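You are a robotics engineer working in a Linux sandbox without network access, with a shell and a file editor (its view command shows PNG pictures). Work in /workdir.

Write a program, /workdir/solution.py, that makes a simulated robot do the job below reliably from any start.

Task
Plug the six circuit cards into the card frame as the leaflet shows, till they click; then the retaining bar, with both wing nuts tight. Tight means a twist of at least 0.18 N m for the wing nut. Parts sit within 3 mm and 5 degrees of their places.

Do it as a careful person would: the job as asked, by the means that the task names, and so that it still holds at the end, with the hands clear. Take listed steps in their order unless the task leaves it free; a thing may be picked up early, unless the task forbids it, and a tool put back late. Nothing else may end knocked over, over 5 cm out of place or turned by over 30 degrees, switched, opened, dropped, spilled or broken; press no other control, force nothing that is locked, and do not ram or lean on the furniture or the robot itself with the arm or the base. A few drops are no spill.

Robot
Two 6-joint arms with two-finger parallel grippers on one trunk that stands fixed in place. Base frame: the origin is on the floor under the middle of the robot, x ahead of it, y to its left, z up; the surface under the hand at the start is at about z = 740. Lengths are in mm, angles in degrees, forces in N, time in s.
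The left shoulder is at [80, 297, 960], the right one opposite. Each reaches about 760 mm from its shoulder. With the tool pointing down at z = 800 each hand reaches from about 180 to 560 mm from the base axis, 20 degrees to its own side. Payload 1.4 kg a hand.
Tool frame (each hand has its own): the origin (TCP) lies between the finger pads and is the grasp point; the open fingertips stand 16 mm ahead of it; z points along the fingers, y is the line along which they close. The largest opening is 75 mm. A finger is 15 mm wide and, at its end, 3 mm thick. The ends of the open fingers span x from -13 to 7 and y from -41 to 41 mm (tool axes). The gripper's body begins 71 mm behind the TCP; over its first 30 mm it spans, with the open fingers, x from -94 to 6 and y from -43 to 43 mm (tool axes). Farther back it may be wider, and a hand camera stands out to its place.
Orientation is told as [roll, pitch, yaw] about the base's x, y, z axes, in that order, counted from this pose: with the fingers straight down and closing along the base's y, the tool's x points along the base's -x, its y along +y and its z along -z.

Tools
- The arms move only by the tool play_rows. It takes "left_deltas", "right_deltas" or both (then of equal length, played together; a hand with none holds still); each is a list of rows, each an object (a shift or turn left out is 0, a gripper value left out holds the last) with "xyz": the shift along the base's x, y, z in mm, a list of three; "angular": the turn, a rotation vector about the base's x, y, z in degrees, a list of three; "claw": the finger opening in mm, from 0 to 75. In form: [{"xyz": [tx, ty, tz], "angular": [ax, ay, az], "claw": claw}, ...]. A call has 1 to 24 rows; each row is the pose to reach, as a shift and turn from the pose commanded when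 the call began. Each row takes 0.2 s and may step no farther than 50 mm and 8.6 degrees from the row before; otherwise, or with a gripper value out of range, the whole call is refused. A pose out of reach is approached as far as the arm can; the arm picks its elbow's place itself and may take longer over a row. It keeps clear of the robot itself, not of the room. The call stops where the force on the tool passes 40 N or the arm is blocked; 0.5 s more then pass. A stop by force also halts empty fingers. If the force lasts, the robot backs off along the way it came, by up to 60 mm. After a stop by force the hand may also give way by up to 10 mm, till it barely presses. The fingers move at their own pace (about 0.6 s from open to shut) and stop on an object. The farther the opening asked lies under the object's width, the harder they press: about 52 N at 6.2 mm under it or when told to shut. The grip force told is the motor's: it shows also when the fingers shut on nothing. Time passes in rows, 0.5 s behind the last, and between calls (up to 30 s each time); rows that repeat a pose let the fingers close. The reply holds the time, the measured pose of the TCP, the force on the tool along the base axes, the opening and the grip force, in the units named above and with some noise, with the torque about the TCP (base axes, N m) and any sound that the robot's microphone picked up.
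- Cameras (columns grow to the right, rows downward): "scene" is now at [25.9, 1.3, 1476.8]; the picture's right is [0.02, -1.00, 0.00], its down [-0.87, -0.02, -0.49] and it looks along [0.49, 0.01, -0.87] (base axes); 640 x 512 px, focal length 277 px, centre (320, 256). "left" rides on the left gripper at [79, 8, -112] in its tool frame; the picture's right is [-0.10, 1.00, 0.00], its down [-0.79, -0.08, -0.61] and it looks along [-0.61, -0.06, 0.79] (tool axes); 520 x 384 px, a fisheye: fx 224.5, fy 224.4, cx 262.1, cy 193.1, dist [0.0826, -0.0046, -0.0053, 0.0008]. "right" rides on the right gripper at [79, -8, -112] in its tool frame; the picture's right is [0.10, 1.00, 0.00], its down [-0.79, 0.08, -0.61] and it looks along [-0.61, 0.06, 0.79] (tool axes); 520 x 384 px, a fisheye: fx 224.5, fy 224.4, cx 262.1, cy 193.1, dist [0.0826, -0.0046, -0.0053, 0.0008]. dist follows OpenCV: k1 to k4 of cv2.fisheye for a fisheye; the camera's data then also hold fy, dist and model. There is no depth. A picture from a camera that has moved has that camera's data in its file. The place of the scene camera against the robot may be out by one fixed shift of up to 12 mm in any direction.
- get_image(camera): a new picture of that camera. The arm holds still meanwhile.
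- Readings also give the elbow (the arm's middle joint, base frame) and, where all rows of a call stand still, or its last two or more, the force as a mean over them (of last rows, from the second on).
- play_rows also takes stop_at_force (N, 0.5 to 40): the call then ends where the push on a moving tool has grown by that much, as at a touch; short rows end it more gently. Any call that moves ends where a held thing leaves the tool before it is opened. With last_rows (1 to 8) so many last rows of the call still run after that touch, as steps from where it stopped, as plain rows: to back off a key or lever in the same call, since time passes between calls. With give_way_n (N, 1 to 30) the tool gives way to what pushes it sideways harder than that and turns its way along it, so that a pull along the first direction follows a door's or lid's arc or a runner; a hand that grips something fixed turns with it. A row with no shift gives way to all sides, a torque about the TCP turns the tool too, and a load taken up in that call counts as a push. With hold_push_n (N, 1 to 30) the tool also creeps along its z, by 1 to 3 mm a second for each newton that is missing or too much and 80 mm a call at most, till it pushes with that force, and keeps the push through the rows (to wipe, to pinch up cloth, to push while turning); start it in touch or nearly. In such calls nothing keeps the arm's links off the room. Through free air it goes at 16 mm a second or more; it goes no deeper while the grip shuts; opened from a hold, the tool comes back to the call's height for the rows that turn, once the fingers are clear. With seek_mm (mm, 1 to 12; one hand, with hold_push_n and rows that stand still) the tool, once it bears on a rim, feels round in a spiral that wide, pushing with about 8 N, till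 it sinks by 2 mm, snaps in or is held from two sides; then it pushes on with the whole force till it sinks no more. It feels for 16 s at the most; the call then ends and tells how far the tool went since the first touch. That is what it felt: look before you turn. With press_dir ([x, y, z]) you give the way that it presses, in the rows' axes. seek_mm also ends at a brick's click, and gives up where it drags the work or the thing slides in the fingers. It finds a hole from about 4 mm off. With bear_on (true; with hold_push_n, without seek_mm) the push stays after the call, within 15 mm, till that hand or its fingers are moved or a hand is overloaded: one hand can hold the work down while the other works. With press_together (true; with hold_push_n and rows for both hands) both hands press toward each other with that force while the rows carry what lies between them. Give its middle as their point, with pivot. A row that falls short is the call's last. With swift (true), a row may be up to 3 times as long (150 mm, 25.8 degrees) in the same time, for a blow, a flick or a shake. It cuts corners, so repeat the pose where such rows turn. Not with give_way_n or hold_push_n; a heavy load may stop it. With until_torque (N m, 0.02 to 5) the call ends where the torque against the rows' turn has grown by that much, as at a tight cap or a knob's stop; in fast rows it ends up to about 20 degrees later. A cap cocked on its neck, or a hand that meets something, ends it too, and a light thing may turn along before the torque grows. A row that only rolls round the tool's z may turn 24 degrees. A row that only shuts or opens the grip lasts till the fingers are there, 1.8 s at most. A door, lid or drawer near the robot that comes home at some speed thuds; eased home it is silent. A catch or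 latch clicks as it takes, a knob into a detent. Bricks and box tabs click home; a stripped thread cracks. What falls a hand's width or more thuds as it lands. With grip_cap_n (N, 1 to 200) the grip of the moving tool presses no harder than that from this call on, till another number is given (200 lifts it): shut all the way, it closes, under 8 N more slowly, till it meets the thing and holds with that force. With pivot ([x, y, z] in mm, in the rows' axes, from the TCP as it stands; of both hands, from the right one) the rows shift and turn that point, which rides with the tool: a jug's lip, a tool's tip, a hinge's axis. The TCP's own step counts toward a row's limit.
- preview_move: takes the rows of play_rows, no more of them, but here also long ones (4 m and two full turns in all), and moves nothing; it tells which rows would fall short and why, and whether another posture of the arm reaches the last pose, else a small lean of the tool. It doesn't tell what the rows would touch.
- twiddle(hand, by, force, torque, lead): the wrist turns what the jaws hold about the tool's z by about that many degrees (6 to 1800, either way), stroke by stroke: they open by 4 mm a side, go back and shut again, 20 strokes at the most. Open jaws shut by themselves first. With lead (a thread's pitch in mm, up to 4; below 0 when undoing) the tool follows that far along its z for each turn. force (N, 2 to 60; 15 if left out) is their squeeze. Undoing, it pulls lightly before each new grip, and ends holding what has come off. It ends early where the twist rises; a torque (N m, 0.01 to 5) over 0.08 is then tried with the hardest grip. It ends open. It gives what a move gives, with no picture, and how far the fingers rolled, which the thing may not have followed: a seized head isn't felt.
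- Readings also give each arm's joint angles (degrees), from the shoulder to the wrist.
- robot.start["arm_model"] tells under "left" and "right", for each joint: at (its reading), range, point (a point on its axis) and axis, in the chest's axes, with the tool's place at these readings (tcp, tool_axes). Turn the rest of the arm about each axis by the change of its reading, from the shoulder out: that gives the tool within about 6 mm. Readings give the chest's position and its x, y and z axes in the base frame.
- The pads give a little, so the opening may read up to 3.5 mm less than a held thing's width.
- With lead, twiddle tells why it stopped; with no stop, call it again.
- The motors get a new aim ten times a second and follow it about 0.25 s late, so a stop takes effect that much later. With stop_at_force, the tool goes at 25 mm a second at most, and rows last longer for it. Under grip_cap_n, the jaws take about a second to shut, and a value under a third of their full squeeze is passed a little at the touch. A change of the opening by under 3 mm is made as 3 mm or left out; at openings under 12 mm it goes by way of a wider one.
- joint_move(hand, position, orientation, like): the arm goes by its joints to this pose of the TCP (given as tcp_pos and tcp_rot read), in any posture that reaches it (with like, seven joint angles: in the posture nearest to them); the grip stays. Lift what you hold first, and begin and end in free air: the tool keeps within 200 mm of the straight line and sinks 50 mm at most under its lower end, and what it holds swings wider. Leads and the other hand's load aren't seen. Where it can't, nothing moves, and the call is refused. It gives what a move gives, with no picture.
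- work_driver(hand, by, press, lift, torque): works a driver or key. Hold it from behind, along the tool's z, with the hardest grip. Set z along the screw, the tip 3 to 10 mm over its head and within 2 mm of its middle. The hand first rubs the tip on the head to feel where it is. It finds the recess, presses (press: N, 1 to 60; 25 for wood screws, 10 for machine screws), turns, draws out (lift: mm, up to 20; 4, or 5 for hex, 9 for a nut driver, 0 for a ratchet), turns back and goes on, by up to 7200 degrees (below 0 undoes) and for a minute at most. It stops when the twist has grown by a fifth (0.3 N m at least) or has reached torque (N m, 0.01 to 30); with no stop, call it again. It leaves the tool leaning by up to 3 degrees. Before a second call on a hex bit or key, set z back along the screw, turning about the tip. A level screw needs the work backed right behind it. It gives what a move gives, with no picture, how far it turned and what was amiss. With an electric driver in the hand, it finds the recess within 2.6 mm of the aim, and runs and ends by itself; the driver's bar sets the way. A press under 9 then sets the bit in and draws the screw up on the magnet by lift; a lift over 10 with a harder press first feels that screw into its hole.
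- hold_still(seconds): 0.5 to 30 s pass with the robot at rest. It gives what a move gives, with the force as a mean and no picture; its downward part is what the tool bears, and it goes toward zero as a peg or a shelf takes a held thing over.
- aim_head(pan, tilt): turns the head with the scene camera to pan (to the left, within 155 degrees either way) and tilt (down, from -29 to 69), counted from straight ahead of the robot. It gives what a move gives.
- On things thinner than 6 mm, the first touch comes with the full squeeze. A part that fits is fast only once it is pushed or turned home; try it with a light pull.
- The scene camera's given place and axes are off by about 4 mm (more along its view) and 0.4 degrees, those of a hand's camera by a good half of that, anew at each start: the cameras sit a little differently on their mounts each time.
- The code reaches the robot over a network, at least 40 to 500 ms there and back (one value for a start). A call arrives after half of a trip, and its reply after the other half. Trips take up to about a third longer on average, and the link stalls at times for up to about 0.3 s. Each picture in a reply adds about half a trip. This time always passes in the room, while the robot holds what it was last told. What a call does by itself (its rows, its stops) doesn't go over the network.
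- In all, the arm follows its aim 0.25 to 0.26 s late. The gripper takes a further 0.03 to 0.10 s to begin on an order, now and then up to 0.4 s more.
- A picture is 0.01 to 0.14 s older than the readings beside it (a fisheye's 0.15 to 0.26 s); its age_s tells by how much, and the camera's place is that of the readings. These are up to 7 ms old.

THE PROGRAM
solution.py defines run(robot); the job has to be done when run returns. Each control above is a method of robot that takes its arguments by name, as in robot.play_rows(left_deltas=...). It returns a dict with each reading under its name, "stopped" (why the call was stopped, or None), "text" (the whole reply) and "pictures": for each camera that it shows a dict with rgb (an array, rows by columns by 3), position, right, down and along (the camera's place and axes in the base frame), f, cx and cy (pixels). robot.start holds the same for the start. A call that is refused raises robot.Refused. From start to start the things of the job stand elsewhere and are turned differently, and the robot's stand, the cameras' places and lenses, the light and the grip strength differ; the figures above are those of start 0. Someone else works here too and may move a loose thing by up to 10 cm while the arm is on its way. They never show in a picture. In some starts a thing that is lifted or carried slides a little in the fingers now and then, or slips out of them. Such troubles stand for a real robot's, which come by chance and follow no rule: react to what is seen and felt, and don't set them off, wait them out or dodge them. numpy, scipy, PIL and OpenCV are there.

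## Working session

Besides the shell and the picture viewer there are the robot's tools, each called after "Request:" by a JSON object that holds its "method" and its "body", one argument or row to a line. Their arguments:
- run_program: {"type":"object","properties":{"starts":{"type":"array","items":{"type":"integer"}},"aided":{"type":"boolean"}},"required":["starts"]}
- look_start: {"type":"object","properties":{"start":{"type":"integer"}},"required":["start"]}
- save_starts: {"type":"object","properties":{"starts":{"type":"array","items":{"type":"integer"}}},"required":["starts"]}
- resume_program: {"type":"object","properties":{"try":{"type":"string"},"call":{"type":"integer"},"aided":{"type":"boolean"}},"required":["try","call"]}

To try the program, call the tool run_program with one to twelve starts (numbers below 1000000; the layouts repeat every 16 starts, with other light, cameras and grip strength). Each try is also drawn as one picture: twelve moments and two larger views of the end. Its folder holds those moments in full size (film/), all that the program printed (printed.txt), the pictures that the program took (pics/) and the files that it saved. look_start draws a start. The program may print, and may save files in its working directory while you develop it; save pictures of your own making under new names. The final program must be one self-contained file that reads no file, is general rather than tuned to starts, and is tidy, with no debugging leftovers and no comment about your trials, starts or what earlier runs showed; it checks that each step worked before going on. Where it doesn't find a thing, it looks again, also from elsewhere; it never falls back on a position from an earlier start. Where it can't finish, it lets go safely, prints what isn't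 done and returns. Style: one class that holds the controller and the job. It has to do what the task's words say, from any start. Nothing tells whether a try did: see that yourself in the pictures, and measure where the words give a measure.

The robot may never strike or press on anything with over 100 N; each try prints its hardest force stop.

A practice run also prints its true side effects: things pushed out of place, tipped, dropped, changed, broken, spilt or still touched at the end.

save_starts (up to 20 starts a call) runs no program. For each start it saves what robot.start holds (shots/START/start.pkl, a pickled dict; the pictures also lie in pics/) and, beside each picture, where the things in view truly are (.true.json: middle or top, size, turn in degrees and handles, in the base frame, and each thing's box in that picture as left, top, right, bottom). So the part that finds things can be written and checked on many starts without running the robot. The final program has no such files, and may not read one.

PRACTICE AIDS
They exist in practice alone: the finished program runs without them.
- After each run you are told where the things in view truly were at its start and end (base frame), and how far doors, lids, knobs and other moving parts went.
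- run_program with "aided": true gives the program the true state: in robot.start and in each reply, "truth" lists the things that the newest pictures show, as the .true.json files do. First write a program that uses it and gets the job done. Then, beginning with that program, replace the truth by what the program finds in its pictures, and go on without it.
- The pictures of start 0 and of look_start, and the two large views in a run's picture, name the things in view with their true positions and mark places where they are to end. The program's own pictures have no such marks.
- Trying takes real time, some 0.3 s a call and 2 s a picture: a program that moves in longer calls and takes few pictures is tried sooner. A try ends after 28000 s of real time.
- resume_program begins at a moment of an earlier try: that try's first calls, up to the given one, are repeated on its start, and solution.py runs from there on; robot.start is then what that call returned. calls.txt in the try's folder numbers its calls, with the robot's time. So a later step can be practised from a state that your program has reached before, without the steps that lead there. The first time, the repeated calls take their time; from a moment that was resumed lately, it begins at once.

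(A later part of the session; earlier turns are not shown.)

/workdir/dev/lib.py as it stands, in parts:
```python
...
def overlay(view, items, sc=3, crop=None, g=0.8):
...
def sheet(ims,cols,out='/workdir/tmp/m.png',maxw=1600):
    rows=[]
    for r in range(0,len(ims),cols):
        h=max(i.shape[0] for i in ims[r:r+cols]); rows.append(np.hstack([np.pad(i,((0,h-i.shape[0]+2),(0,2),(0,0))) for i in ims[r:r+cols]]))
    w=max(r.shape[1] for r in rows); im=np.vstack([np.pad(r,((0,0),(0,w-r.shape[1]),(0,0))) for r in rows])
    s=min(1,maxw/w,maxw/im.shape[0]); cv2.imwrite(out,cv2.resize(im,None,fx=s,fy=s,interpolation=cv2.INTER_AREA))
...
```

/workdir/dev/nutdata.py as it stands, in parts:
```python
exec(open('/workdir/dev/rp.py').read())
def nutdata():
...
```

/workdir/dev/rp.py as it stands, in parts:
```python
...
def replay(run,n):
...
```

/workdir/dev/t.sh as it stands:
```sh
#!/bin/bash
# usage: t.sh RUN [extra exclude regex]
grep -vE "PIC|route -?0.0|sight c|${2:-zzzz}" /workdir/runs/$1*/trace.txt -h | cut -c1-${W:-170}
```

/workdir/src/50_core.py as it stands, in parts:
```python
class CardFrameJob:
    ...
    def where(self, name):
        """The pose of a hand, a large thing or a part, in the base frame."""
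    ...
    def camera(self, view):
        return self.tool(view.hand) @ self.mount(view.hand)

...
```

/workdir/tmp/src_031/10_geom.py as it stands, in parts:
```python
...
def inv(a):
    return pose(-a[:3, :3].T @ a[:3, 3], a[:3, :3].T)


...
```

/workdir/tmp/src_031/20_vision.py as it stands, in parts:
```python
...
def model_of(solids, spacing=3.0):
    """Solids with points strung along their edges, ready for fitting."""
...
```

Request:
{"method": "run_program", "body": {
  "starts": [75,78,69,71],
  "aided": true
}}

```text
start 75: the program ran to its end; ended at 387 s after 194 calls; force stops 0; side effects: cf green is still touched; picture: runs/033_start75/film.png
truly, at the start (base frame, mm): card frame middle [527.0, -30.0, 804.0], turned -9.0 degrees; retaining bar middle [517.0, -281.0, 765.0], turned 6.0 degrees; yellow circuit card middle [562.0, 170.0, 789.0], turned -85.0 degrees; blue circuit card middle [447.0, 109.0, 789.0], turned -85.0 degrees; red circuit card middle [566.0, 126.0, 789.0], turned 95.0 degrees; white circuit card middle [438.0, 209.0, 789.0], turned -85.0 degrees; green circuit card middle [558.0, 220.0, 789.0], turned -85.0 degrees; black circuit card middle [443.0, 159.0, 789.0], turned -85.0 degrees; wing nut middle [491.0, -387.0, 756.0], turned -146.0 degrees; wing nut middle [518.0, -237.0, 756.0], turned -97.0 degrees; clamp board middle [521.0, -316.0, 751.0], turned -84.0 degrees; slotted board middle [532.0, 170.0, 753.0], turned -85.0 degrees
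truly, at the end (base frame, mm): card frame middle [499.0, -32.0, 804.0], turned -13.0 degrees; retaining bar middle [517.0, -281.0, 765.0], turned 6.0 degrees; yellow circuit card middle [413.0, -11.0, 810.0], turned -13.0 degrees; blue circuit card middle [449.0, -20.0, 810.0], turned -14.0 degrees; red circuit card middle [483.0, -28.0, 810.0], turned -13.0 degrees; white circuit card middle [518.0, -36.0, 810.0], turned -13.0 degrees; green circuit card middle [533.0, -26.0, 818.0], turned -13.0 degrees; wing nut middle [491.0, -387.0, 756.0], turned -146.0 degrees; wing nut middle [518.0, -237.0, 756.0], turned -97.0 degrees; slotted board middle [532.0, 170.0, 753.0], turned -85.0 degrees; clamp board middle [521.0, -316.0, 751.0], turned -84.0 degrees; control unit leaflet middle [865.0, -118.0, 873.0], turned -80.0 degrees
Traceback (most recent call last):
  File "solution.py", line 2049, in run
    main(job)
    ~~~~^^^^^
  File "solution.py", line 2056, in main
    j.limit=150; j.work(); print('ALL DONE')
                 ~~~~~~^^
  File "solution.py", line 1994, in work
    self.persist(*steps[0])
    ~~~~~~~~~~~~^^^^^^^^^^^
  File "solution.py", line 1983, in persist
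    raise RuntimeError(f'the {name} will not go in its place')
RuntimeError: the green will not go in its place

start 78: the program ran to its end; ended at 1150 s after 469 calls; force stops 0; side effects: cf nut1 is still touched; picture: runs/033_start78/film.png
truly, at the start (base frame, mm): card frame middle [469.0, -125.0, 804.0], turned -9.0 degrees; retaining bar middle [482.0, -310.0, 765.0], turned -5.0 degrees; yellow circuit card middle [506.0, 96.0, 789.0], turned -94.0 degrees; blue circuit card middle [383.0, 55.0, 789.0], turned -94.0 degrees; red circuit card middle [503.0, 52.0, 789.0], turned 86.0 degrees; white circuit card middle [390.0, 154.0, 789.0], turned -94.0 degrees; green circuit card middle [509.0, 146.0, 789.0], turned -94.0 degrees; black circuit card middle [386.0, 105.0, 789.0], turned -94.0 degrees; wing nut middle [497.0, -424.0, 756.0], turned -111.0 degrees; wing nut middle [548.0, -392.0, 756.0], turned 27.0 degrees; slotted board middle [476.0, 101.0, 753.0], turned -94.0 degrees; clamp board middle [479.0, -345.0, 751.0], turned -95.0 degrees
truly, at the end (base frame, mm): card frame middle [469.0, -125.0, 804.0], turned -9.0 degrees; retaining bar middle [470.0, -125.0, 853.0], turned -9.0 degrees; yellow circuit card middle [382.0, -111.0, 810.0], turned -9.0 degrees; blue circuit card middle [417.0, -117.0, 810.0], turned -9.0 degrees; red circuit card middle [452.0, -122.0, 810.0], turned -9.0 degrees; white circuit card middle [489.0, -128.0, 810.0], turned -9.0 degrees; green circuit card middle [524.0, -133.0, 810.0], turned -9.0 degrees; black circuit card middle [560.0, -139.0, 810.0], turned -9.0 degrees; wing nut middle [352.0, -107.0, 870.0], turned -150.0 degrees; wing nut middle [587.0, -144.0, 878.0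], turned 111.0 degrees; control unit leaflet middle [807.0, -191.0, 873.0], turned -82.0 degrees; clamp board middle [479.0, -345.0, 751.0], turned -95.0 degrees; slotted board middle [476.0, 101.0, 753.0], turned -94.0 degrees
Traceback (most recent call last):
  File "solution.py", line 2049, in run
    main(job)
    ~~~~^^^^^
  File "solution.py", line 2056, in main
    j.limit=150; j.work(); print('ALL DONE')
                 ~~~~~~^^
  File "solution.py", line 1994, in work
    self.persist(*steps[0])
    ~~~~~~~~~~~~^^^^^^^^^^^
  File "solution.py", line 1975, in persist
    if step(name):
       ~~~~^^^^^^
  File "solution.py", line 1952, in fasten
    if not self.thread(name, place, [(0, 0, 0)]):
           ~~~~~~~~~~~^^^^^^^^^^^^^^^^^^^^^^^^^^
  File "solution.py", line 1484, in thread
    self.steer(name, lambda: shifted(place(STUD_TOP + 2.5), aside), holes, (1.0, 2), 10)
    ~~~~~~~~~~^^^^^^^^^^^^^^^^^^^^^^^^^^^^^^^^^^^^^^^^^^^^^^^^^^^^^^^^^^^^^^^^^^^^^^^^^^
  File "solution.py", line 1466, in steer
    return self.home_in(hand, wanted, look, carry(part.pose, points), within, height)
           ~~~~~~~~~~~~^^^^^^^^^^^^^^^^^^^^^^^^^^^^^^^^^^^^^^^^^^^^^^^^^^^^^^^^^^^^^^
  File "solution.py", line 1270, in home_in
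    look()
    ~~~~^^
  File "solution.py", line 1458, in look
    view = self.look(hand)
  File "solution.py", line 2024, in look
    v = super().look(hand); self.snap(hand)
  File "solution.py", line 966, in look
    view = view_of(self.call('get_image', camera=hand)['pictures'][hand])
                   ~~~~~~~~~^^^^^^^^^^^^^^^^^^^^^^^^^^
  File "solution.py", line 2015, in call
    if self.now > globals().get('CAP', 2500): raise TimeoutError('cap')
                                              ^^^^^^^^^^^^^^^^^^^^^^^^^
TimeoutError: cap

start 69: the program ran to its end; ended at 928 s after 384 calls; force stops 0; side effects: none; picture: runs/033_start69/film.png
truly, at the start (base frame, mm): card frame middle [304.0, 74.0, 804.0], turned -33.0 degrees; retaining bar middle [350.0, -126.0, 765.0], turned -4.0 degrees; yellow circuit card middle [346.0, 316.0, 789.0], turned -89.0 degrees; blue circuit card middle [228.0, 263.0, 789.0], turned -89.0 degrees; red circuit card middle [347.0, 271.0, 789.0], turned 91.0 degrees; white circuit card middle [225.0, 363.0, 789.0], turned -89.0 degrees; green circuit card middle [345.0, 366.0, 789.0], turned -89.0 degrees; black circuit card middle [226.0, 313.0, 789.0], turned -89.0 degrees; wing nut middle [187.0, -162.0, 749.0], turned 33.0 degrees; wing nut middle [269.0, -230.0, 756.0], turned 70.0 degrees; slotted board middle [316.0, 318.0, 753.0], turned -89.0 degrees; clamp board middle [348.0, -161.0, 751.0], turned -94.0 degrees; control unit leaflet middle [648.0, 72.0, 873.0], turned -94.0 degrees
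truly, at the end (base frame, mm): card frame middle [330.0, 49.0, 804.0], turned -33.0 degrees; retaining bar middle [331.0, 49.0, 853.0], turned -33.0 degrees; yellow circuit card middle [256.0, 98.0, 810.0], turned -33.0 degrees; blue circuit card middle [286.0, 78.0, 810.0], turned -33.0 degrees; red circuit card middle [317.0, 59.0, 809.0], turned -33.0 degrees; white circuit card middle [347.0, 39.0, 810.0], turned -33.0 degrees; green circuit card middle [377.0, 20.0, 810.0], turned -33.0 degrees; black circuit card middle [407.0, 1.0, 810.0], turned -33.0 degrees; wing nut middle [187.0, -162.0, 749.0], turned 33.0 degrees; wing nut middle [231.0, 114.0, 870.0], turned -68.0 degrees; slotted board middle [316.0, 318.0, 753.0], turned -89.0 degrees; control unit leaflet middle [648.0, 72.0, 873.0], turned -94.0 degrees; putty tin middle [420.0, -425.0, 757.0], turned -100.0 degrees; record brush middle [515.0, -425.0, 759.0], turned -8.0 degrees; clamp board middle [348.0, -161.0, 751.0], turned -94.0 degrees; wooden case middle [525.0, -590.0, 755.0], turned -90.0 degrees
Traceback (most recent call last):
  File "solution.py", line 2049, in run
    main(job)
    ~~~~^^^^^
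  File "solution.py", line 2056, in main
    j.limit=150; j.work(); print('ALL DONE')
                 ~~~~~~^^
  File "solution.py", line 1994, in work
    self.persist(*steps[0])
    ~~~~~~~~~~~~^^^^^^^^^^^
  File "solution.py", line 1983, in persist
    raise RuntimeError(f'the {name} will not go in its place')
RuntimeError: the second wing nut will not go in its place

start 71: the program ran to its end; ended at 877 s after 438 calls; force stops 0; side effects: none; picture: runs/033_start71/film.png
truly, at the start (base frame, mm): card frame middle [462.0, -70.0, 804.0], turned 97.0 degrees; retaining bar middle [492.0, -286.0, 765.0], turned -1.0 degrees; yellow circuit card middle [523.0, 176.0, 789.0], turned -95.0 degrees; blue circuit card middle [399.0, 136.0, 789.0], turned -95.0 degrees; red circuit card middle [519.0, 132.0, 789.0], turned 85.0 degrees; white circuit card middle [407.0, 236.0, 789.0], turned -95.0 degrees; green circuit card middle [527.0, 226.0, 789.0], turned -95.0 degrees; black circuit card middle [403.0, 186.0, 789.0], turned -95.0 degrees; wing nut middle [344.0, -352.0, 756.0], turned 160.0 degrees; clamp board middle [491.0, -321.0, 751.0], turned -91.0 degrees; slotted board middle [493.0, 181.0, 753.0], turned -95.0 degrees
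truly, at the end (base frame, mm): card frame middle [462.0, -70.0, 804.0], turned 97.0 degrees; retaining bar middle [461.0, -70.0, 853.0], turned 97.0 degrees; yellow circuit card middle [472.0, -158.0, 810.0], turned 96.0 degrees; blue circuit card middle [468.0, -123.0, 810.0], turned 97.0 degrees; red circuit card middle [463.0, -87.0, 810.0], turned 97.0 degrees; white circuit card middle [459.0, -51.0, 809.0], turned 97.0 degrees; green circuit card middle [454.0, -15.0, 810.0], turned 97.0 degrees; black circuit card middle [450.0, 20.0, 810.0], turned 97.0 degrees; wing nut middle [523.0, -306.0, 759.0], turned 104.0 degrees; wing nut middle [344.0, -352.0, 756.0], turned 160.0 degrees; clamp board middle [492.0, -321.0, 751.0], turned -91.0 degrees; putty tin middle [570.0, -575.0, 757.0], turned -100.0 degrees; record brush middle [665.0, -575.0, 759.0], turned -8.0 degrees; control unit leaflet middle [779.0, -85.0, 873.0], turned -90.0 degrees; fluid bottle middle [755.0, -580.0, 782.0], turned -90.0 degrees
Traceback (most recent call last):
  File "solution.py", line 2049, in run
    main(job)
    ~~~~^^^^^
  File "solution.py", line 2056, in main
    j.limit=150; j.work(); print('ALL DONE')
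                 ~~~~~~^^
  File "solution.py", line 1994, in work
    self.persist(*steps[0])
    ~~~~~~~~~~~~^^^^^^^^^^^
  File "solution.py", line 1983, in persist
    raise RuntimeError(f'the {name} will not go in its place')
RuntimeError: the first wing nut will not go in its place
```

```bash
cd /workdir && W=170 dev/t.sh 033_start75 "sight|refit|miss |places" | tail -120
```

```text
44 92s grip yellow 2.34 ('left', 0, 20) None
50 102s at [ 0.77 -0.56 0.78 -0.06 0.19 0.07]
51 104s width 51.10
53 106s TRUTH yellow circuit card (558.0, 170.0, 815.0, -85.0, 3)
53 106s in hand [-1.19 -0.24 1.13 -0.58 2.23 -1.03]
53 106s route -0.73 6 26
56 114s TRUTH yellow circuit card (413.0, -9.0, 864.0, -15.0, 1)
58 117s TRUTH yellow circuit card (414.0, -10.0, 852.0, -14.0, 1)
59 121s lowered [-0.59 -0.54 6.89 -0.07 -0.15 0.34] [-0.4, -1.0, 5.8]
60 124s lowered [-0.35 -0.68 18.7 -0.3 -0.66 0.72] [-2.1, 1.0, 6.8]
61 126s TEXT heard: snap
61 126s pushed True [0.2, -0.5, 19.8]
63 128s TRUTH yellow circuit card (413.0, -11.0, 809.0, -13.0, 1)
63 128s end [-0.33 -0.23 -0.26 -0.02 -0.13 1.14]
65 132s SAVE before blue 65 wall 108 cpu 7
65 132s grip blue 1.50 ('left', 0, 15) None
70 141s at [-0.49 0.48 0.53 -0.31 -0.1 -0.01]
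71 143s width 51.10
73 145s TRUTH blue circuit card (444.0, 109.0, 817.0, -85.0, 3)
73 145s in hand [-0.44 -0.17 0.22 -0.36 0.37 -0.06]
75 151s TRUTH blue circuit card (446.0, -19.0, 866.0, -13.0, 1)
77 155s TRUTH blue circuit card (448.0, -19.0, 856.0, -14.0, 0)
78 158s lowered [ 0.5 -0.29 5.05 -0.17 -0.1 0.12] [-1.8, 0.3, 2.7]
79 161s lowered [ 1.08 -0.35 13.91 -0.37 -0.41 -0.14] [0.0, -0.5, 7.4]
80 164s TEXT heard: snap
80 164s pushed True [-1.8, 1.1, 18.7]
82 166s TRUTH blue circuit card (449.0, -20.0, 810.0, -14.0, 0)
82 166s end [ 0.53 -0.33 -0.08 -0.17 -0.09 -0.18]
84 169s SAVE before red 84 wall 151 cpu 9
84 169s grip red 14.97 ('left', 0, -5) (array([ 50., -90.]), np.float64(0.0))
89 179s at [ 0.12 -0.6 -1.02 0.27 0.36 0.18]
90 181s width 51.10
92 183s TRUTH red circuit card (565.0, 126.0, 819.0, 95.0, 2)
92 183s in hand [-0.77 0.02 1.5 0.43 0.21 -0.15]
95 193s TRUTH red circuit card (447.0, 109.0, 819.0, -85.0, 0)
100 205s TRUTH red circuit card (448.0, 109.0, 809.0, -85.0, 0)
101 209s lowered [-0.17 0.85 8.04 0.03 -0.24 0.05] [0.8, -0.4, 4.0]
102 210s lowered [ 1.74 0.94 4.03 0.33 -0.44 0.01] [0.6, -0.1, 0.4]
103 212s lowered [ 0.05 -0.46 0.51 -0.06 -0.35 0.08] [-0.6, -0.3, 1.1]
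104 212s TRUTH red circuit card (447.0, 111.0, 789.0, -85.0, 0)
104 212s shelved [-0.2 -0.24 -1.34 0.04 0.08 0.09]
106 216s grip red 2.50 ('left', 0, 25) None
109 220s TRUTH red circuit card (447.0, 108.0, 789.0, -85.0, 4)
111 224s at [ 0.8 0.45 -0.58 -0.23 -0.06 0.08]
112 226s width 51.10
114 228s TRUTH red circuit card (446.0, 108.0, 820.0, -85.0, 4)
114 228s in hand [-0.86 -0.04 1.22 -0.08 0.81 0.07]
116 234s TRUTH red circuit card (481.0, -28.0, 866.0, -13.0, 1)
118 237s TRUTH red circuit card (482.0, -28.0, 853.0, -13.0, 0)
120 241s TRUTH red circuit card (483.0, -28.0, 855.0, -14.0, 6)
123 247s lowered [-0.02 0.41 6.82 0.01 -0.1 -0.26] [-1.3, -0.3, 2.8]
124 250s lowered [-0.47 -0.29 21.1 -0.36 -0.43 0.17] [-2.0, 0.0, 9.3]
125 253s pushed False [-3.1, -0.2, 25.3]
127 255s TRUTH red circuit card (481.0, -27.0, 831.0, -13.0, 5)
127 255s end [ 0.1 -0.01 20.43 -0.18 -0.62 0.44]
128 258s STOPPED stopped in row 9 (left hand): the arm was blocked; the commanded pose is now the measured one
128 258s TEXT stopped in row 9 (left hand): the arm was blocked; the commanded pose is now the measured one
128 258s cut
128 258s pushed False [-0.9, -0.2, 6.7]
130 260s end [ 0.38 -0.03 19.33 0.03 -0.47 0.45]
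131 264s lowered [-11.11 3.96 -14.78 0.49 2.68 -0.27] [-0.7, 1.2, -1.9]
134 267s TRUTH red circuit card (481.0, -26.0, 867.0, -14.0, 4)
137 274s TRUTH red circuit card (482.0, -29.0, 856.0, -14.0, 5)
140 280s TRUTH red circuit card (481.0, -27.0, 853.0, -14.0, 6)
142 283s TRUTH red circuit card (483.0, -28.0, 855.0, -14.0, 1)
145 290s lowered [ 1.42 -0.25 4.94 -0.01 -0.46 0.31] [0.6, -0.1, 4.7]
146 293s lowered [ 1.44 -0.01 15.81 -0.05 -0.86 0.55] [-1.1, 0.3, 7.2]
147 296s TEXT heard: snap
147 296s pushed True [-2.0, 0.5, 20.2]
149 297s TRUTH red circuit card (483.0, -28.0, 810.0, -13.0, 1)
149 297s end [ 1.3 -0.19 -0.18 0.17 -0.47 0.54]
151 301s SAVE before white 151 wall 292 cpu 15
151 301s grip white 3.00 ('left', 0, 30) None
156 310s at [ 0.62 0.84 0.38 -0.07 0.15 0.37]
157 312s width 51.10
159 315s TRUTH white circuit card (436.0, 208.0, 818.0, -85.0, 3)
159 315s in hand [-0.72 -0.23 1.01 0.01 1.75 -0.62]
162 322s TRUTH white circuit card (516.0, -36.0, 865.0, -14.0, 1)
165 328s TRUTH white circuit card (519.0, -36.0, 854.0, -14.0, 1)
167 332s TRUTH white circuit card (518.0, -36.0, 855.0, -14.0, 6)
169 335s TRUTH white circuit card (517.0, -36.0, 856.0, -14.0, 3)
170 338s lowered [-0.32 0.06 4.74 -0.12 -0.05 -0.07] [-0.3, -0.5, 4.2]
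171 342s lowered [ 0.05 -0.22 19.98 -0.46 -0.66 0.34] [-2.7, 0.7, 7.8]
172 344s TEXT heard: snap
172 344s pushed True [-0.7, -1.0, 19.5]
174 346s TRUTH white circuit card (518.0, -36.0, 810.0, -13.0, 1)
174 346s end [ 2.6 -0.71 -1.44 -0.75 -0.14 0.46]
176 350s SAVE before green 176 wall 336 cpu 18
176 350s grip green 5.50 ('left', 0, 35) None
181 359s at [ 0.82 0.64 -0.43 -0.24 -0.28 0.26]
182 361s width 51.10
184 364s TRUTH green circuit card (555.0, 219.0, 816.0, -85.0, 3)
184 364s in hand [ 0.03 -0.18 -0.22 0.09 0.06 -0.66]
187 372s TRUTH green circuit card (552.0, -43.0, 868.0, -14.0, 0)
190 378s TRUTH green circuit card (551.0, -44.0, 850.0, -14.0, 1)
194 387s SETBACK RuntimeError('something is in the way of the left hand')
194 387s SETBACK RuntimeError('a place that the job needs is out of reach')
194 387s SETBACK RuntimeError('a place that the job needs is out of reach')
194 387s SETBACK RuntimeError('a place that the job needs is out of reach')
194 387s SETBACK RuntimeError('a place that the job needs is out of reach')
194 387s SETBACK RuntimeError('a place that the job needs is out of reach')
194 387s SETBACK RuntimeError('a place that the job needs is out of reach')
194 387s SETBACK RuntimeError('a place that the job needs is out of reach')
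194 387s SETBACK RuntimeError('a place that the job needs is out of reach')
194 387s SETBACK RuntimeError('a place that the job needs is out of reach')
Traceback (most recent call last):
  File "solution.py", line 2049, in run
    main(job)
    ~~~~^^^^^
  File "solution.py", line 2056, in main
    j.limit=150; j.work(); print('ALL DONE')
                 ~~~~~~^^
  File "solution.py", line 1994, in work
    self.persist(*steps[0])
    ~~~~~~~~~~~~^^^^^^^^^^^
  File "solution.py", line 1983, in persist
    raise RuntimeError(f'the {name} will not go in its place')
RuntimeError: the green will not go in its place

194 387s END wall 375 cpu 20
```

```bash
cd /workdir && grep -E "^(11[4-9]|12[0-9]|13[01]|18[4-9]|19[0-4]) " runs/033_start75/trace.txt | cut -c1-200; head -50 runs/033_start75/trace.txt | grep -vE "sight|PIC|miss" | cut -c1-170
```

```text
114 228s PIC left
114 228s sight card board q0.78 n632 [0.37 0.28 0.69 0.1 0.11 0.01] 0.72
114 228s sight frame q0.69 n909 [-0.29 0.17 0.71 0.04 0.1 0.04] 1.42
114 228s TRUTH red circuit card (446.0, 108.0, 820.0, -85.0, 4)
114 228s refit red q0.62 n220 [ 0.15 0.1 -0.81 0.1 0.81 -0.03]
114 228s refit red q0.62 n220 [ 0.24 0.09 -1.11 0.15 1.12 -0.1 ]
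114 228s in hand [-0.86 -0.04 1.22 -0.08 0.81 0.07]
114 228s route 0.00 2 19
116 234s PIC left
116 234s sight frame q0.70 n682 [-0.23 0.27 1.4 -0.04 -0.28 -0.19] 3.84
116 234s sight card board q0.71 n852 [-0.74 -0.79 -0.53 -0.18 0.08 0.05] 3.00
116 234s sight clamp board q0.71 n509 [-0.23 -0.03 -0.77 -0.07 -0.02 -0.03] 1.15
116 234s TRUTH red circuit card (481.0, -28.0, 866.0, -13.0, 1)
116 234s refit red q0.47 n219 [ 0.24 -0.15 -0.03 -0.14 -0.21 -0.03]
116 234s refit red q0.47 n219 [ 0.39 -0.27 -0.1 -0.38 -0.47 -0.24]
117 237s miss [[-0.34 0.23 -0.72] [-0.42 0.25 -0.58]] [-0.08 0.18 -0.48 0.36 -0.18 -0.08]
118 237s PIC left
118 237s sight frame q0.67 n604 [ 0.47 0.04 -0.54 -0.08 -0.43 0.02] 6.36
118 237s sight card board q0.72 n811 [-0.15 -0.42 -0.68 -0.05 -0.02 0.07] 1.66
118 237s sight clamp board q0.71 n504 [ 0.44 0.68 -0.23 -0.02 -0.14 0.03] 0.71
118 237s TRUTH red circuit card (482.0, -28.0, 853.0, -13.0, 0)
118 237s refit red q0.41 n195 [ 0.04 -0.09 -0.07 -0.06 -0.08 0. ]
118 237s refit red q0.49 n236 [-5.2 0.43 -1.09 0.57 6.4 0.29]
118 237s miss [[-3.92 1.23 -1.75] [-4.34 1.33 -0.86]] [-0.08 0.18 -0.48 0.36 -0.18 -0.08]
119 241s miss [[-0.23 0.08 -0.15] [-0.15 0.06 -0.22]] [ 0.01 0.12 -0.26 0.23 0.06 0.06]
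120 241s PIC left
120 241s sight frame q0.66 n526 [ 0.17 0.24 0.35 -0.02 -0.43 -0.05] 5.39
120 241s sight card board q0.72 n726 [-0.1 -0.24 0.11 -0.18 0.06 0.01] 0.53
120 241s sight clamp board q0.72 n488 [ 0.58 0.69 -0.4 -0.03 -0.15 0.02] 0.80
120 241s TRUTH red circuit card (483.0, -28.0, 855.0, -14.0, 6)
120 241s refit red q0.37 n189 [ 0.41 -0.23 -0.06 -0.15 -0.22 0.1 ]
120 241s refit red q0.51 n234 [ 1.03 -0.24 -0.23 -0.18 -0.71 0.18]
120 241s miss [[ 1.23 -0.77 -0.01] [ 1.07 -0.74 -0.38]] [ 0.01 0.12 -0.26 0.23 0.06 0.06]
121 244s miss [[-0.75 0.37 0.12] [-0.76 0.38 -0.01]] [ 0.02 0.22 -0.35 0.16 0.1 -0.04]
122 244s PIC left
122 244s sight frame q0.67 n541 [ 0.75 -0.08 0.68 -0.05 -0.45 -0.06] 4.10
122 244s sight card board q0.72 n747 [-0.14 -0.55 0.13 -0.24 0.03 0.03] 1.26
122 244s sight clamp board q0.72 n492 [ 0.43 0.17 -0.7 -0.1 -0.03 -0.04] 1.09
122 244s refit red q0.50 n234 [ 1.04 -0.14 0.27 -0.07 -0.55 0.04]
122 244s refit red q0.49 n234 [ 1.04 -0.13 0.48 -0.05 -1.52 0.23]
122 244s miss [[ 0.22 -0.03 0.37] [ 0.13 -0.01 0.11]] [ 0.02 0.22 -0.35 0.16 0.1 -0.04]
123 247s lowered [-0.02 0.41 6.82 0.01 -0.1 -0.26] [-1.3, -0.3, 2.8]
124 250s lowered [-0.47 -0.29 21.1 -0.36 -0.43 0.17] [-2.0, 0.0, 9.3]
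125 253s pushed False [-3.1, -0.2, 25.3]
127 255s PIC left
127 255s sight frame q0.67 n539 [ 0.38 -0.5 -1.54 -0.12 -0.22 -0.14] 9.15
127 255s sight card board q0.72 n763 [-0.05 -0.4 0.13 -0.22 0.11 0.02] 1.05
127 255s sight clamp board q0.72 n481 [ 0.54 0.37 -0.54 -0.14 -0.09 -0.03] 1.30
127 255s TRUTH red circuit card (481.0, -27.0, 831.0, -13.0, 5)
127 255s refit red q0.32 n149 [-0.34 0.09 0.13 -0. 0.15 0.02]
127 255s refit red q0.35 n148 [-3.44 -0.57 0.49 -0.68 2.35 0.7 ]
127 255s end [ 0.1 -0.01 20.43 -0.18 -0.62 0.44]
128 258s STOPPED stopped in row 9 (left hand): the arm was blocked; the commanded pose is now the measured one
128 258s TEXT stopped in row 9 (left hand): the arm was blocked; the commanded pose is now the measured one
128 258s cut
128 258s pushed False [-0.9, -0.2, 6.7]
130 260s PIC left
130 260s sight frame q0.66 n540 [-0.35 -0.75 0.54 -0.2 -0.19 -0.18] 4.13
130 260s sight card board q0.72 n762 [-0.2 -0.64 0.46 -0.25 0.08 0.04] 2.02
130 260s sight clamp board q0.73 n482 [ 0.68 -0.04 0.03 -0.17 -0.15 -0.02] 1.57
130 260s refit red q0.30 n148 [-0.55 0.09 0.07 -0. 0.15 0. ]
130 260s refit red q0.31 n148 [-3.49 -0.49 0.8 -0.63 1.77 0.75]
130 260s end [ 0.38 -0.03 19.33 0.03 -0.47 0.45]
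131 264s lowered [-11.11 3.96 -14.78 0.49 2.68 -0.27] [-0.7, 1.2, -1.9]
184 364s PIC left
184 364s sight card board q0.77 n846 [ 0.13 0.22 1.11 0.04 -0.25 -0.11] 1.92
184 364s sight frame q0.63 n1353 [-0.66 -0.32 0.21 -0.5 0. -0.35] 2.89
184 364s TRUTH green circuit card (555.0, 219.0, 816.0, -85.0, 3)
184 364s refit green q0.64 n223 [-0.23 -0.77 0.16 -0.46 0.06 0.49]
184 364s refit green q0.65 n223 [-0.26 -0.79 0.18 -0.45 0.04 0.64]
184 364s in hand [ 0.03 -0.18 -0.22 0.09 0.06 -0.66]
184 364s route 0.00 6 30
187 372s PIC left
187 372s sight frame q0.69 n527 [-0.91 -0.03 -0.69 0.01 -0.1 0.14] 2.56
187 372s sight card board q0.77 n268 [ 0.12 -1.1 0.63 -0.12 0.14 -0.13] 0.98
187 372s sight clamp board q0.73 n343 [ 0.58 0.13 -1.47 -0.11 -0.04 -0.15] 2.35
187 372s TRUTH green circuit card (552.0, -43.0, 868.0, -14.0, 0)
187 372s refit green q0.48 n223 [ 0.26 0.01 0.01 -0.05 -0.16 0.05]
187 372s refit green q0.51 n223 [ 0.12 -0.29 0.15 -0.41 -0.16 0.04]
188 376s miss [[-1.66 1.53 -1.2 ] [-1.87 1.58 -1.14]] [ 0.05 0.13 -0.34 -0.19 0.04 -0.16]
189 378s miss [[-0.73 0.61 -2.03] [-0.56 0.57 -1.98]] [ 0.06 -0.19 0.01 -0.07 0.18 0.13]
190 378s PIC left
190 378s sight frame q0.64 n352 [ 1.57 0.01 0.29 -0.46 -0.62 0.03] 5.26
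190 378s sight card board q0.76 n302 [ 0.27 -0.83 0.84 -0.05 0.14 -0.12] 0.76
190 378s sight clamp board q0.73 n344 [ 0.7 0.68 -0.06 -0.05 -0.19 -0.09] 0.59
190 378s TRUTH green circuit card (551.0, -44.0, 850.0, -14.0, 1)
190 378s refit green q0.40 n181 [0.01 0.01 0.07 0.01 0.08 0.06]
190 378s refit green q0.44 n181 [-1.22 0.23 0.12 0.29 2.22 -0.3 ]
190 378s miss [[-1.43 0.18 -2.42] [-1.17 0.12 -2.24]] [ 0.06 -0.19 0.01 -0.07 0.18 0.13]
191 382s miss [[ 0.11 0.79 -0.96] [-0.09 0.84 -1.17]] [ 0.12 0.22 -0.64 0.43 0.12 -0.12]
192 382s PIC left
192 382s sight frame q0.63 n359 [ 1.03 -0.42 -0.26 -0.3 -0.51 0.06] 3.45
192 382s sight card board q0.76 n305 [ 0.23 -0.46 0.82 -0.04 0.17 -0.12] 0.76
192 382s sight clamp board q0.73 n341 [ 0.47 0.42 -0.36 -0.12 -0.13 -0.19] 0.39
192 382s refit green q0.41 n181 [-0.07 0.02 0.05 0.03 0.09 -0. ]
192 382s refit green q0.51 n239 [ 4.08 -0.19 1.01 -0.16 -4.72 0.32]
192 382s miss [[ 3.58 -0.15 -0.01] [ 2.96 -0.01 -0.38]] [ 0.12 0.22 -0.64 0.43 0.12 -0.12]
194 387s SETBACK RuntimeError('something is in the way of the left hand')
194 387s SETBACK RuntimeError('a place that the job needs is out of reach')
194 387s SETBACK RuntimeError('a place that the job needs is out of reach')
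194 387s SETBACK RuntimeError('a place that the job needs is out of reach')
194 387s SETBACK RuntimeError('a place that the job needs is out of reach')
194 387s SETBACK RuntimeError('a place that the job needs is out of reach')
194 387s SETBACK RuntimeError('a place that the job needs is out of reach')
194 387s SETBACK RuntimeError('a place that the job needs is out of reach')
194 387s SETBACK RuntimeError('a place that the job needs is out of reach')
194 387s SETBACK RuntimeError('a place that the job needs is out of reach')
194 387s END wall 375 cpu 20
4 8s overview frame 0.78 [525. -35.] -9.00
4 8s overview card board 0.47 [531.5 167. ] -84.00
4 8s overview clamp board 0.56 [ 520. -323.5] -84.00
4 8s route 0.00 0 33
7 19s TRUTH wing nut (518.0, -237.0, 756.0, -97.0, 90)
7 19s facing 4.253385
7 19s stud -118.00 namespace(cost=np.float64(1.1734762963531475), hand='right', lean=5, first=np.int64(130), sweep=180)
7 19s stud 118.00 namespace(cost=np.float64(102.78054261145897), hand='right', lean=40, first=np.int64(110), sweep=180)
8 21s route 0.00 0 33
10 30s route 0.00 1 38
18 48s drawn 10 [-1.38 1.8 7.13] [10.3, 1.0, -10.3]
19 48s drawn 15 [-3.47 2.06 10.07] [10.4, 0.9, -8.8]
20 50s drawn 20 [-5.11 2.26 13. ] [11.8, 1.9, -7.9]
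21 51s drawn 25 [-7.13 1.94 15.64] [11.5, 1.1, -8.8]
22 52s drawn 30 [-9.11 1.58 18.29] [12.3, 1.9, -8.0]
23 53s drawn 35 [-11.07 1.03 20.46] [11.0, 0.7, -8.2]
24 54s drawn 40 [-13.12 0.68 22.83] [11.4, -0.5, -9.8]
25 55s drawn 45 [-14.98 0.53 25.61] [11.6, 0.8, -6.9]
26 56s drawn 50 [-17.33 0.28 28.29] [12.8, 0.6, -7.4]
27 57s drawn 55 [-19.18 0.04 30.58] [12.9, 0.1, -6.1]
28 58s drawn 60 [-21.11 0.79 33.47] [12.8, -0.4, -8.2]
29 59s drawn 65 [-23.56 1.03 36.17] [13.2, 0.2, -7.6]
30 60s drawn 70 [-25.39 1.29 38.57] [13.4, -0.2, -9.0]
31 61s drawn 75 [-27.93 1.64 42.28] [15.9, 2.9, -6.8]
32 62s drawn 80 [-43.84 3.62 31.88] [10.4, -1.8, -8.6]
35 68s route 0.00 0 7
37 70s TRUTH card frame (499.0, -32.0, 804.0, -13.0, 0)
37 70s route 0.00 0 30
39 79s route 0.00 0 24
```

```bash
cd /workdir && cat > dev/v1.py <<'E'
exec(open('/workdir/dev/rp.py').read())
def show(run,ns,names,crop=(150,60,400,300),sc=3,cols=3,both=True):
    ims=[]
    for n,name in zip(ns,names):
        j,v=replay(run,n)
        seen=inv(j.camera(v))@j.where(name)
        ims.append(overlay(v,[(model_of(j.parts[name].solids,2.0),seen)],sc,crop))
    sheet(ims,cols)
E
python3 -c "
exec(open('/workdir/dev/v1.py').read())
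show('033_start75',[114,116,118,120,190,192],['red']*4+['green']*2,crop=(170,80,360,260))"
```

```text
(no output)
```

View /workdir/tmp/m.png

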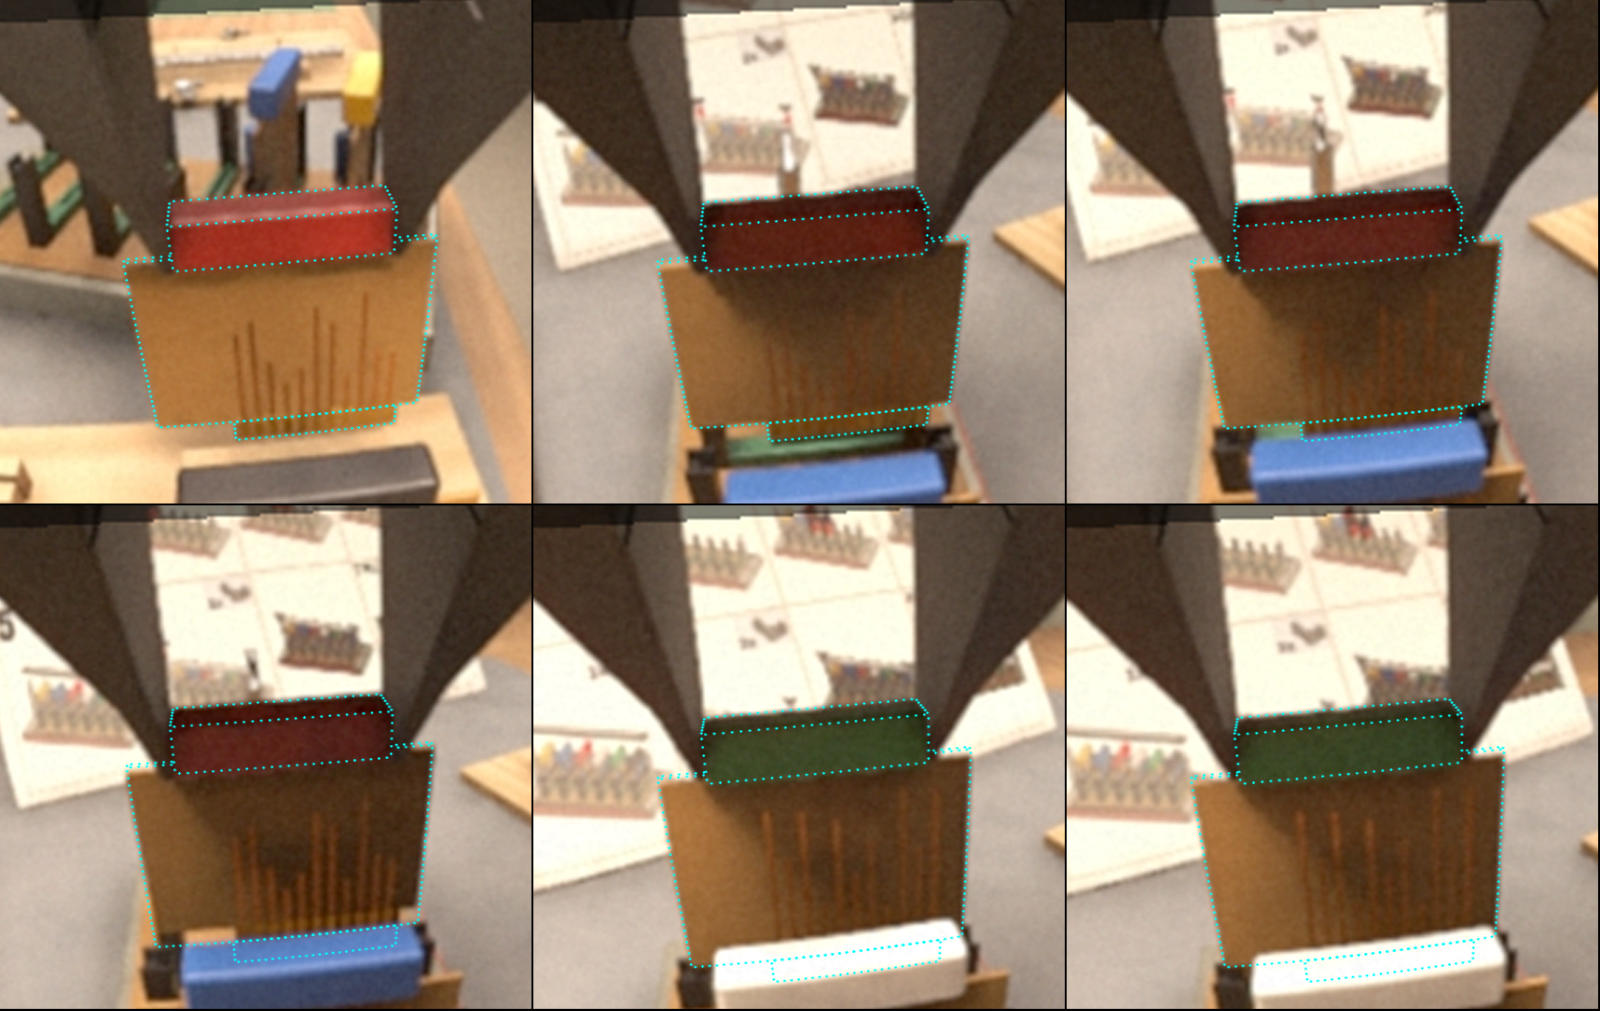

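```bash
cd /workdir && W=150 dev/t.sh 033_start78 "sight|refit|miss |places|lowered| at |width|in hand|pushed|snap|route|TRUTH.*card| end " | cut -c1-150 | head -150
```

```text
4 9s overview frame 0.76 [ 465. -130.] -9.00
4 9s overview card board 0.51 [473.5 94. ] -93.00
4 9s overview clamp board 0.47 [ 475. -348.5] -96.00
7 22s TRUTH wing nut (548.0, -392.0, 756.0, 27.0, 90)
7 22s facing 4.895315
7 22s stud -118.00 namespace(cost=np.float64(0.7802630651639078), hand='right', lean=0, first=np.int64(120), sweep=180)
7 22s stud 118.00 namespace(cost=np.float64(4.886632257977382), hand='right', lean=30, first=np.int64(60), sweep=90)
11 34s card yellow 3 [0.64 3.15 3.17 2.21 2.83 2.32] 0.34 0.00 451 451 [161. 103.1 9.13]
11 34s card blue 0 [2.75 0.27 3.94 1.38 2.06 1.41] 0.43 0.13 446 451 [55.21 68.92 96.19]
11 34s card red 1 [1.49 2.48 1.46 1.57 3.53 1.42] 0.00 0.21 451 451 [114.45 45.56 21.07]
11 34s card white 4 [1.58 1.17 2.96 0.1 2.28 0.88] 0.41 0.00 451 451 [178.71 144.93 103.77]
11 34s card green 5 [1.91 1.66 4.24 1.62 0.75 1.77] 0.35 0.00 451 451 [65.61 94.78 36.03]
11 34s card black 2 [1.63 1.3 2.68 0.92 2.43 0.2 ] 0.42 0.00 451 451 [38.14 25.79 16.48]
11 34s SAVE before yellow 11 wall 29 cpu 4
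11 34s grip yellow 2.50 ('left', 0, 25) None
31 79s SAVE before blue 31 wall 71 cpu 6
31 79s grip blue 3.00 ('left', 0, 30) None
55 136s SAVE before red 55 wall 124 cpu 8
55 136s grip red 5.00 ('right', 0, 30) None
61 159s LOST LookupError('the red is not where it was')
63 163s grip red 5.50 ('right', 0, 35) None
86 218s SAVE before white 86 wall 202 cpu 11
86 218s grip white 10.62 ('left', 0, 45) None
169 435s STOPPED stopped in row 9 (left hand): the arm was blocked; the commanded pose is now the measured one
169 435s TEXT stopped in row 9 (left hand): the arm was blocked; the commanded pose is now the measured one
169 435s cut
173 442s SAVE before green 173 wall 426 cpu 18
173 442s grip green 12.50 ('left', 180, 0) (array([ 50., -90.]), np.float64(180.0))
198 500s shelved [-0.07 0.1 -0.61 0.15 -0.47 0.08]
200 504s grip green 3.50 ('right', 0, 15) None
224 566s SAVE before black 224 wall 545 cpu 22
224 566s grip black 14.50 ('left', 0, -5) (array([-50., -90.]), np.float64(180.0))
247 624s shelved [ 0.52 0.67 -0.82 0.22 0.47 -0.09]
249 629s grip black 5.00 ('right', 0, 30) None
274 695s SAVE before bar 274 wall 653 cpu 25
274 695s grip bar 0.50 right 175.00 0
286 718s TRUTH retaining bar (479.0, -309.0, 791.0, -5.0, 1)
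288 724s TRUTH retaining bar (468.0, -124.0, 888.0, -9.0, 1)
290 727s TRUTH retaining bar (469.0, -126.0, 872.0, -9.0, 1)
294 735s TRUTH retaining bar (468.0, -125.0, 860.0, -9.0, 1)
294 735s holes [[-118.74 -0.62 -10.04] [ 117.26 -0.58 -10.76]]
296 739s TRUTH retaining bar (470.0, -125.0, 853.0, -9.0, 0)
298 743s SAVE before first wing nut 298 wall 700 cpu 27
309 772s study first wing nut 0.54768455 q0.79 n303 91.37 [80.51 34.14 16.8 ]
312 780s TRUTH wing nut (492.0, -308.0, 756.0, 29.0, 90)
314 786s TRUTH wing nut (497.0, -424.0, 756.0, -111.0, 90)
314 786s study second wing nut 0.5472529 q0.80 n303 91.79 [80.37 34.2 16.81]
314 786s plan namespace(cost=np.float64(0.7780196903289294), hand='right', lean=0, first=np.int64(120), sweep=180)
314 786s MOVE right False 3.70 [ 478.77 -358.15 751.23] 11.37 [-14. 35. 124. -24. 94. 4.]
325 812s TRUTH wing nut (497.0, -424.0, 781.0, -111.0, 90)
325 812s TRUTH wing nut (492.0, -308.0, 756.0, 29.0, 90)
328 821s TRUTH wing nut (472.0, -360.0, 778.0, -10.0, 12)
330 825s TRUTH wing nut (472.0, -363.0, 764.0, -11.0, 12)
330 825s TRUTH wing nut (492.0, -308.0, 756.0, 29.0, 90)
337 840s TRUTH wing nut (473.0, -362.0, 759.0, -11.0, 0)
339 845s study first wing nut 0.39271152 q0.79 n336 2.36 [17.02 -4.75 10.52]
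339 845s plan namespace(cost=np.float64(0.7782548082997361), hand='right', lean=0, first=np.int64(120), sweep=180)
339 845s MOVE right True 0.26 [0. 0. 0.] 180.00 [-14. 46. 89. 45. 90. 86.]
349 870s TRUTH wing nut (472.0, -361.0, 783.0, -11.0, 1)
349 870s TRUTH wing nut (492.0, -308.0, 756.0, 29.0, 90)
352 878s TRUTH wing nut (352.0, -106.0, 895.0, 120.0, 0)
355 885s TRUTH wing nut (352.0, -108.0, 880.0, 120.0, 1)
355 885s TRUTH wing nut (492.0, -308.0, 756.0, 29.0, 90)
357 889s TRUTH wing nut (352.0, -107.0, 870.0, 120.0, 0)
357 889s holes [[ 0.38 -1.07 -6.94]]
362 900s nut q0.73 n165 [-118.38 -0.18 121.39] 121.70 119.96
365 908s GRIP False 11.00 0.62 0.00 [ 0.18 0.17 1.76 -0.03 0.38 -0.02]
366 912s twist 0.03 0.04 11.00
370 919s TRUTH wing nut (352.0, -107.0, 870.0, 29.0, 0)
370 919s TRUTH wing nut (492.0, -308.0, 756.0, 29.0, 90)
370 919s nut q0.67 n160 [-118.24 -0.19 121.22] 121.50 29.83
371 922s GRIP True 30.80 0.09 90.51 [ 0.55 0.11 0.56 0.12 0.19 -0.13]
373 929s twist 0.16 0.06 30.80
374 931s SAVE before second wing nut 374 wall 865 cpu 44
374 931s plan namespace(cost=np.float64(4.8922489778396), hand='right', lean=30, first=np.int64(60), sweep=90)
374 931s MOVE right False 3.64 [ 478.78 -358.08 751.27] 11.79 [-14. 35. 125. -24. 94. 4.]
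378 941s TRUTH wing nut (352.0, -107.0, 870.0, -150.0, 0)
378 941s LOST LookupError('the second wing nut is not where it was')
385 958s study second wing nut 0.51839435 q0.81 n309 91.28 [-45.23 5.39 16.98]
385 958s plan namespace(cost=np.float64(4.892280186177978), hand='right', lean=30, first=np.int64(60), sweep=90)
385 958s MOVE right False 0.27 [ 508.5 -290.51 756.45] 91.28 [-6. 54. 74. 51. 90. 55.]
393 977s TRUTH wing nut (492.0, -309.0, 780.0, 29.0, 90)
395 980s TRUTH wing nut (502.0, -306.0, 776.0, 0.0, 91)
398 988s TRUTH wing nut (352.0, -107.0, 870.0, -150.0, 0)
398 988s TRUTH wing nut (500.0, -304.0, 759.0, -1.0, 91)
404 999s TRUTH wing nut (504.0, -305.0, 756.0, -1.0, 90)
406 1004s TRUTH wing nut (352.0, -107.0, 870.0, -150.0, 0)
406 1004s study second wing nut 0.5100615 q0.80 n315 91.05 [-51.52 21.7 16.67]
406 1004s plan namespace(cost=np.float64(4.892408074868011), hand='right', lean=30, first=np.int64(60), sweep=90)
406 1004s MOVE right False 3.08 [ 507.21 -298.71 751.2 ] 11.05 [-17. 66. 65. 60. 57. 69.]
415 1024s TRUTH wing nut (503.0, -304.0, 779.0, -1.0, 90)
417 1031s TRUTH wing nut (501.0, -304.0, 781.0, 46.0, 10)
419 1035s TRUTH wing nut (352.0, -107.0, 870.0, -150.0, 0)
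419 1035s TRUTH wing nut (500.0, -303.0, 764.0, 46.0, 10)
425 1048s TRUTH wing nut (504.0, -301.0, 759.0, 46.0, 0)
427 1054s TRUTH wing nut (352.0, -107.0, 870.0, -150.0, 0)
427 1054s study second wing nut 0.3575752 q0.78 n345 4.82 [-45.25 20.76 11.06]
427 1054s plan namespace(cost=np.float64(4.92534086257458), hand='right', lean=30, first=np.int64(60), sweep=90)
427 1054s MOVE right True 2.17 [0. 0. 0.] 155.00 [ 4. 42. 97. 24. 108. 45.]
436 1075s TRUTH wing nut (501.0, -302.0, 782.0, 46.0, 0)
438 1081s TRUTH wing nut (584.0, -142.0, 883.0, 111.0, 2)
442 1091s TRUTH wing nut (352.0, -107.0, 870.0, -150.0, 0)
442 1091s TRUTH wing nut (587.0, -144.0, 880.0, 111.0, 1)
450 1108s TRUTH wing nut (586.0, -143.0, 891.0, 111.0, 0)
452 1112s TRUTH wing nut (352.0, -107.0, 870.0, -150.0, 0)
452 1112s TRUTH wing nut (586.0, -144.0, 880.0, 111.0, 0)
460 1130s TRUTH wing nut (586.0, -143.0, 888.0, 111.0, 1)
462 1134s TRUTH wing nut (352.0, -107.0, 870.0, -150.0, 0)
462 1134s TRUTH wing nut (587.0, -143.0, 878.0, 111.0, 0)
468 1146s TRUTH wing nut (586.0, -142.0, 894.0, 111.0, 1)
Traceback (most recent call last):
  File "solution.py", line 2049, in run
    main(job)
    ~~~~^^^^^
  File "solution.py", line 2056, in main
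    j.limit=150; j.work(); print('ALL DONE')
                 ~~~~~~^^
  File "solution.py", line 1994, in work
    self.persist(*steps[0])
    ~~~~~~~~~~~~^^^^^^^^^^^
  File "solution.py", line 1975, in persist
    if step(name):
       ~~~~^^^^^^
  File "solution.py", line 1952, in fasten
    if not self.thread(name, place, [(0, 0, 0)]):
           ~~~~~~~~~~~^^^^^^^^^^^^^^^^^^^^^^^^^^
  File "solution.py", line 1484, in thread
    self.steer(name, lambda: shifted(place(STUD_TOP + 2.5), aside), holes, (1.0, 2), 10)
    ~~~~~~~~~~^^^^^^^^^^^^^^^^^^^^^^^^^^^^^^^^^^^^^^^^^^^^^^^^^^^^^^^^^^^^^^^^^^^^^^^^^^
  File "solution.py", line 1466, in steer
    return self.home_in(hand, wanted, look, carry(part.pose, points), within, height)
           ~~~~~~~~~~~~^^^^^^^^^^^^^^^^^^^^^^^^^^^^^^^^^^^^^^^^^^^^^^^^^^^^^^^^^^^^^^
  File "solution.py", line 1270, in home_in
    look()
    ~~~~^^
  File "solution.py", line 1458, in look
    view = self.look(hand)
  File "solution.py", line 2024, in look
  File "solution.py", line 966, in look
    view = view_of(self.call('get_image', camera=hand)['pictures'][hand])
                   ~~~~~~~~~^^^^^^^^^^^^^^^^^^^^^^^^^^
  File "solution.py", line 2015, in call
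    if self.now > globals().get('CAP', 2500): raise TimeoutError('cap')
                                              ^^^^^^^^^^^^^^^^^^^^^^^^^
TimeoutError: cap

470 1150s END wall 1065 cpu 60
```

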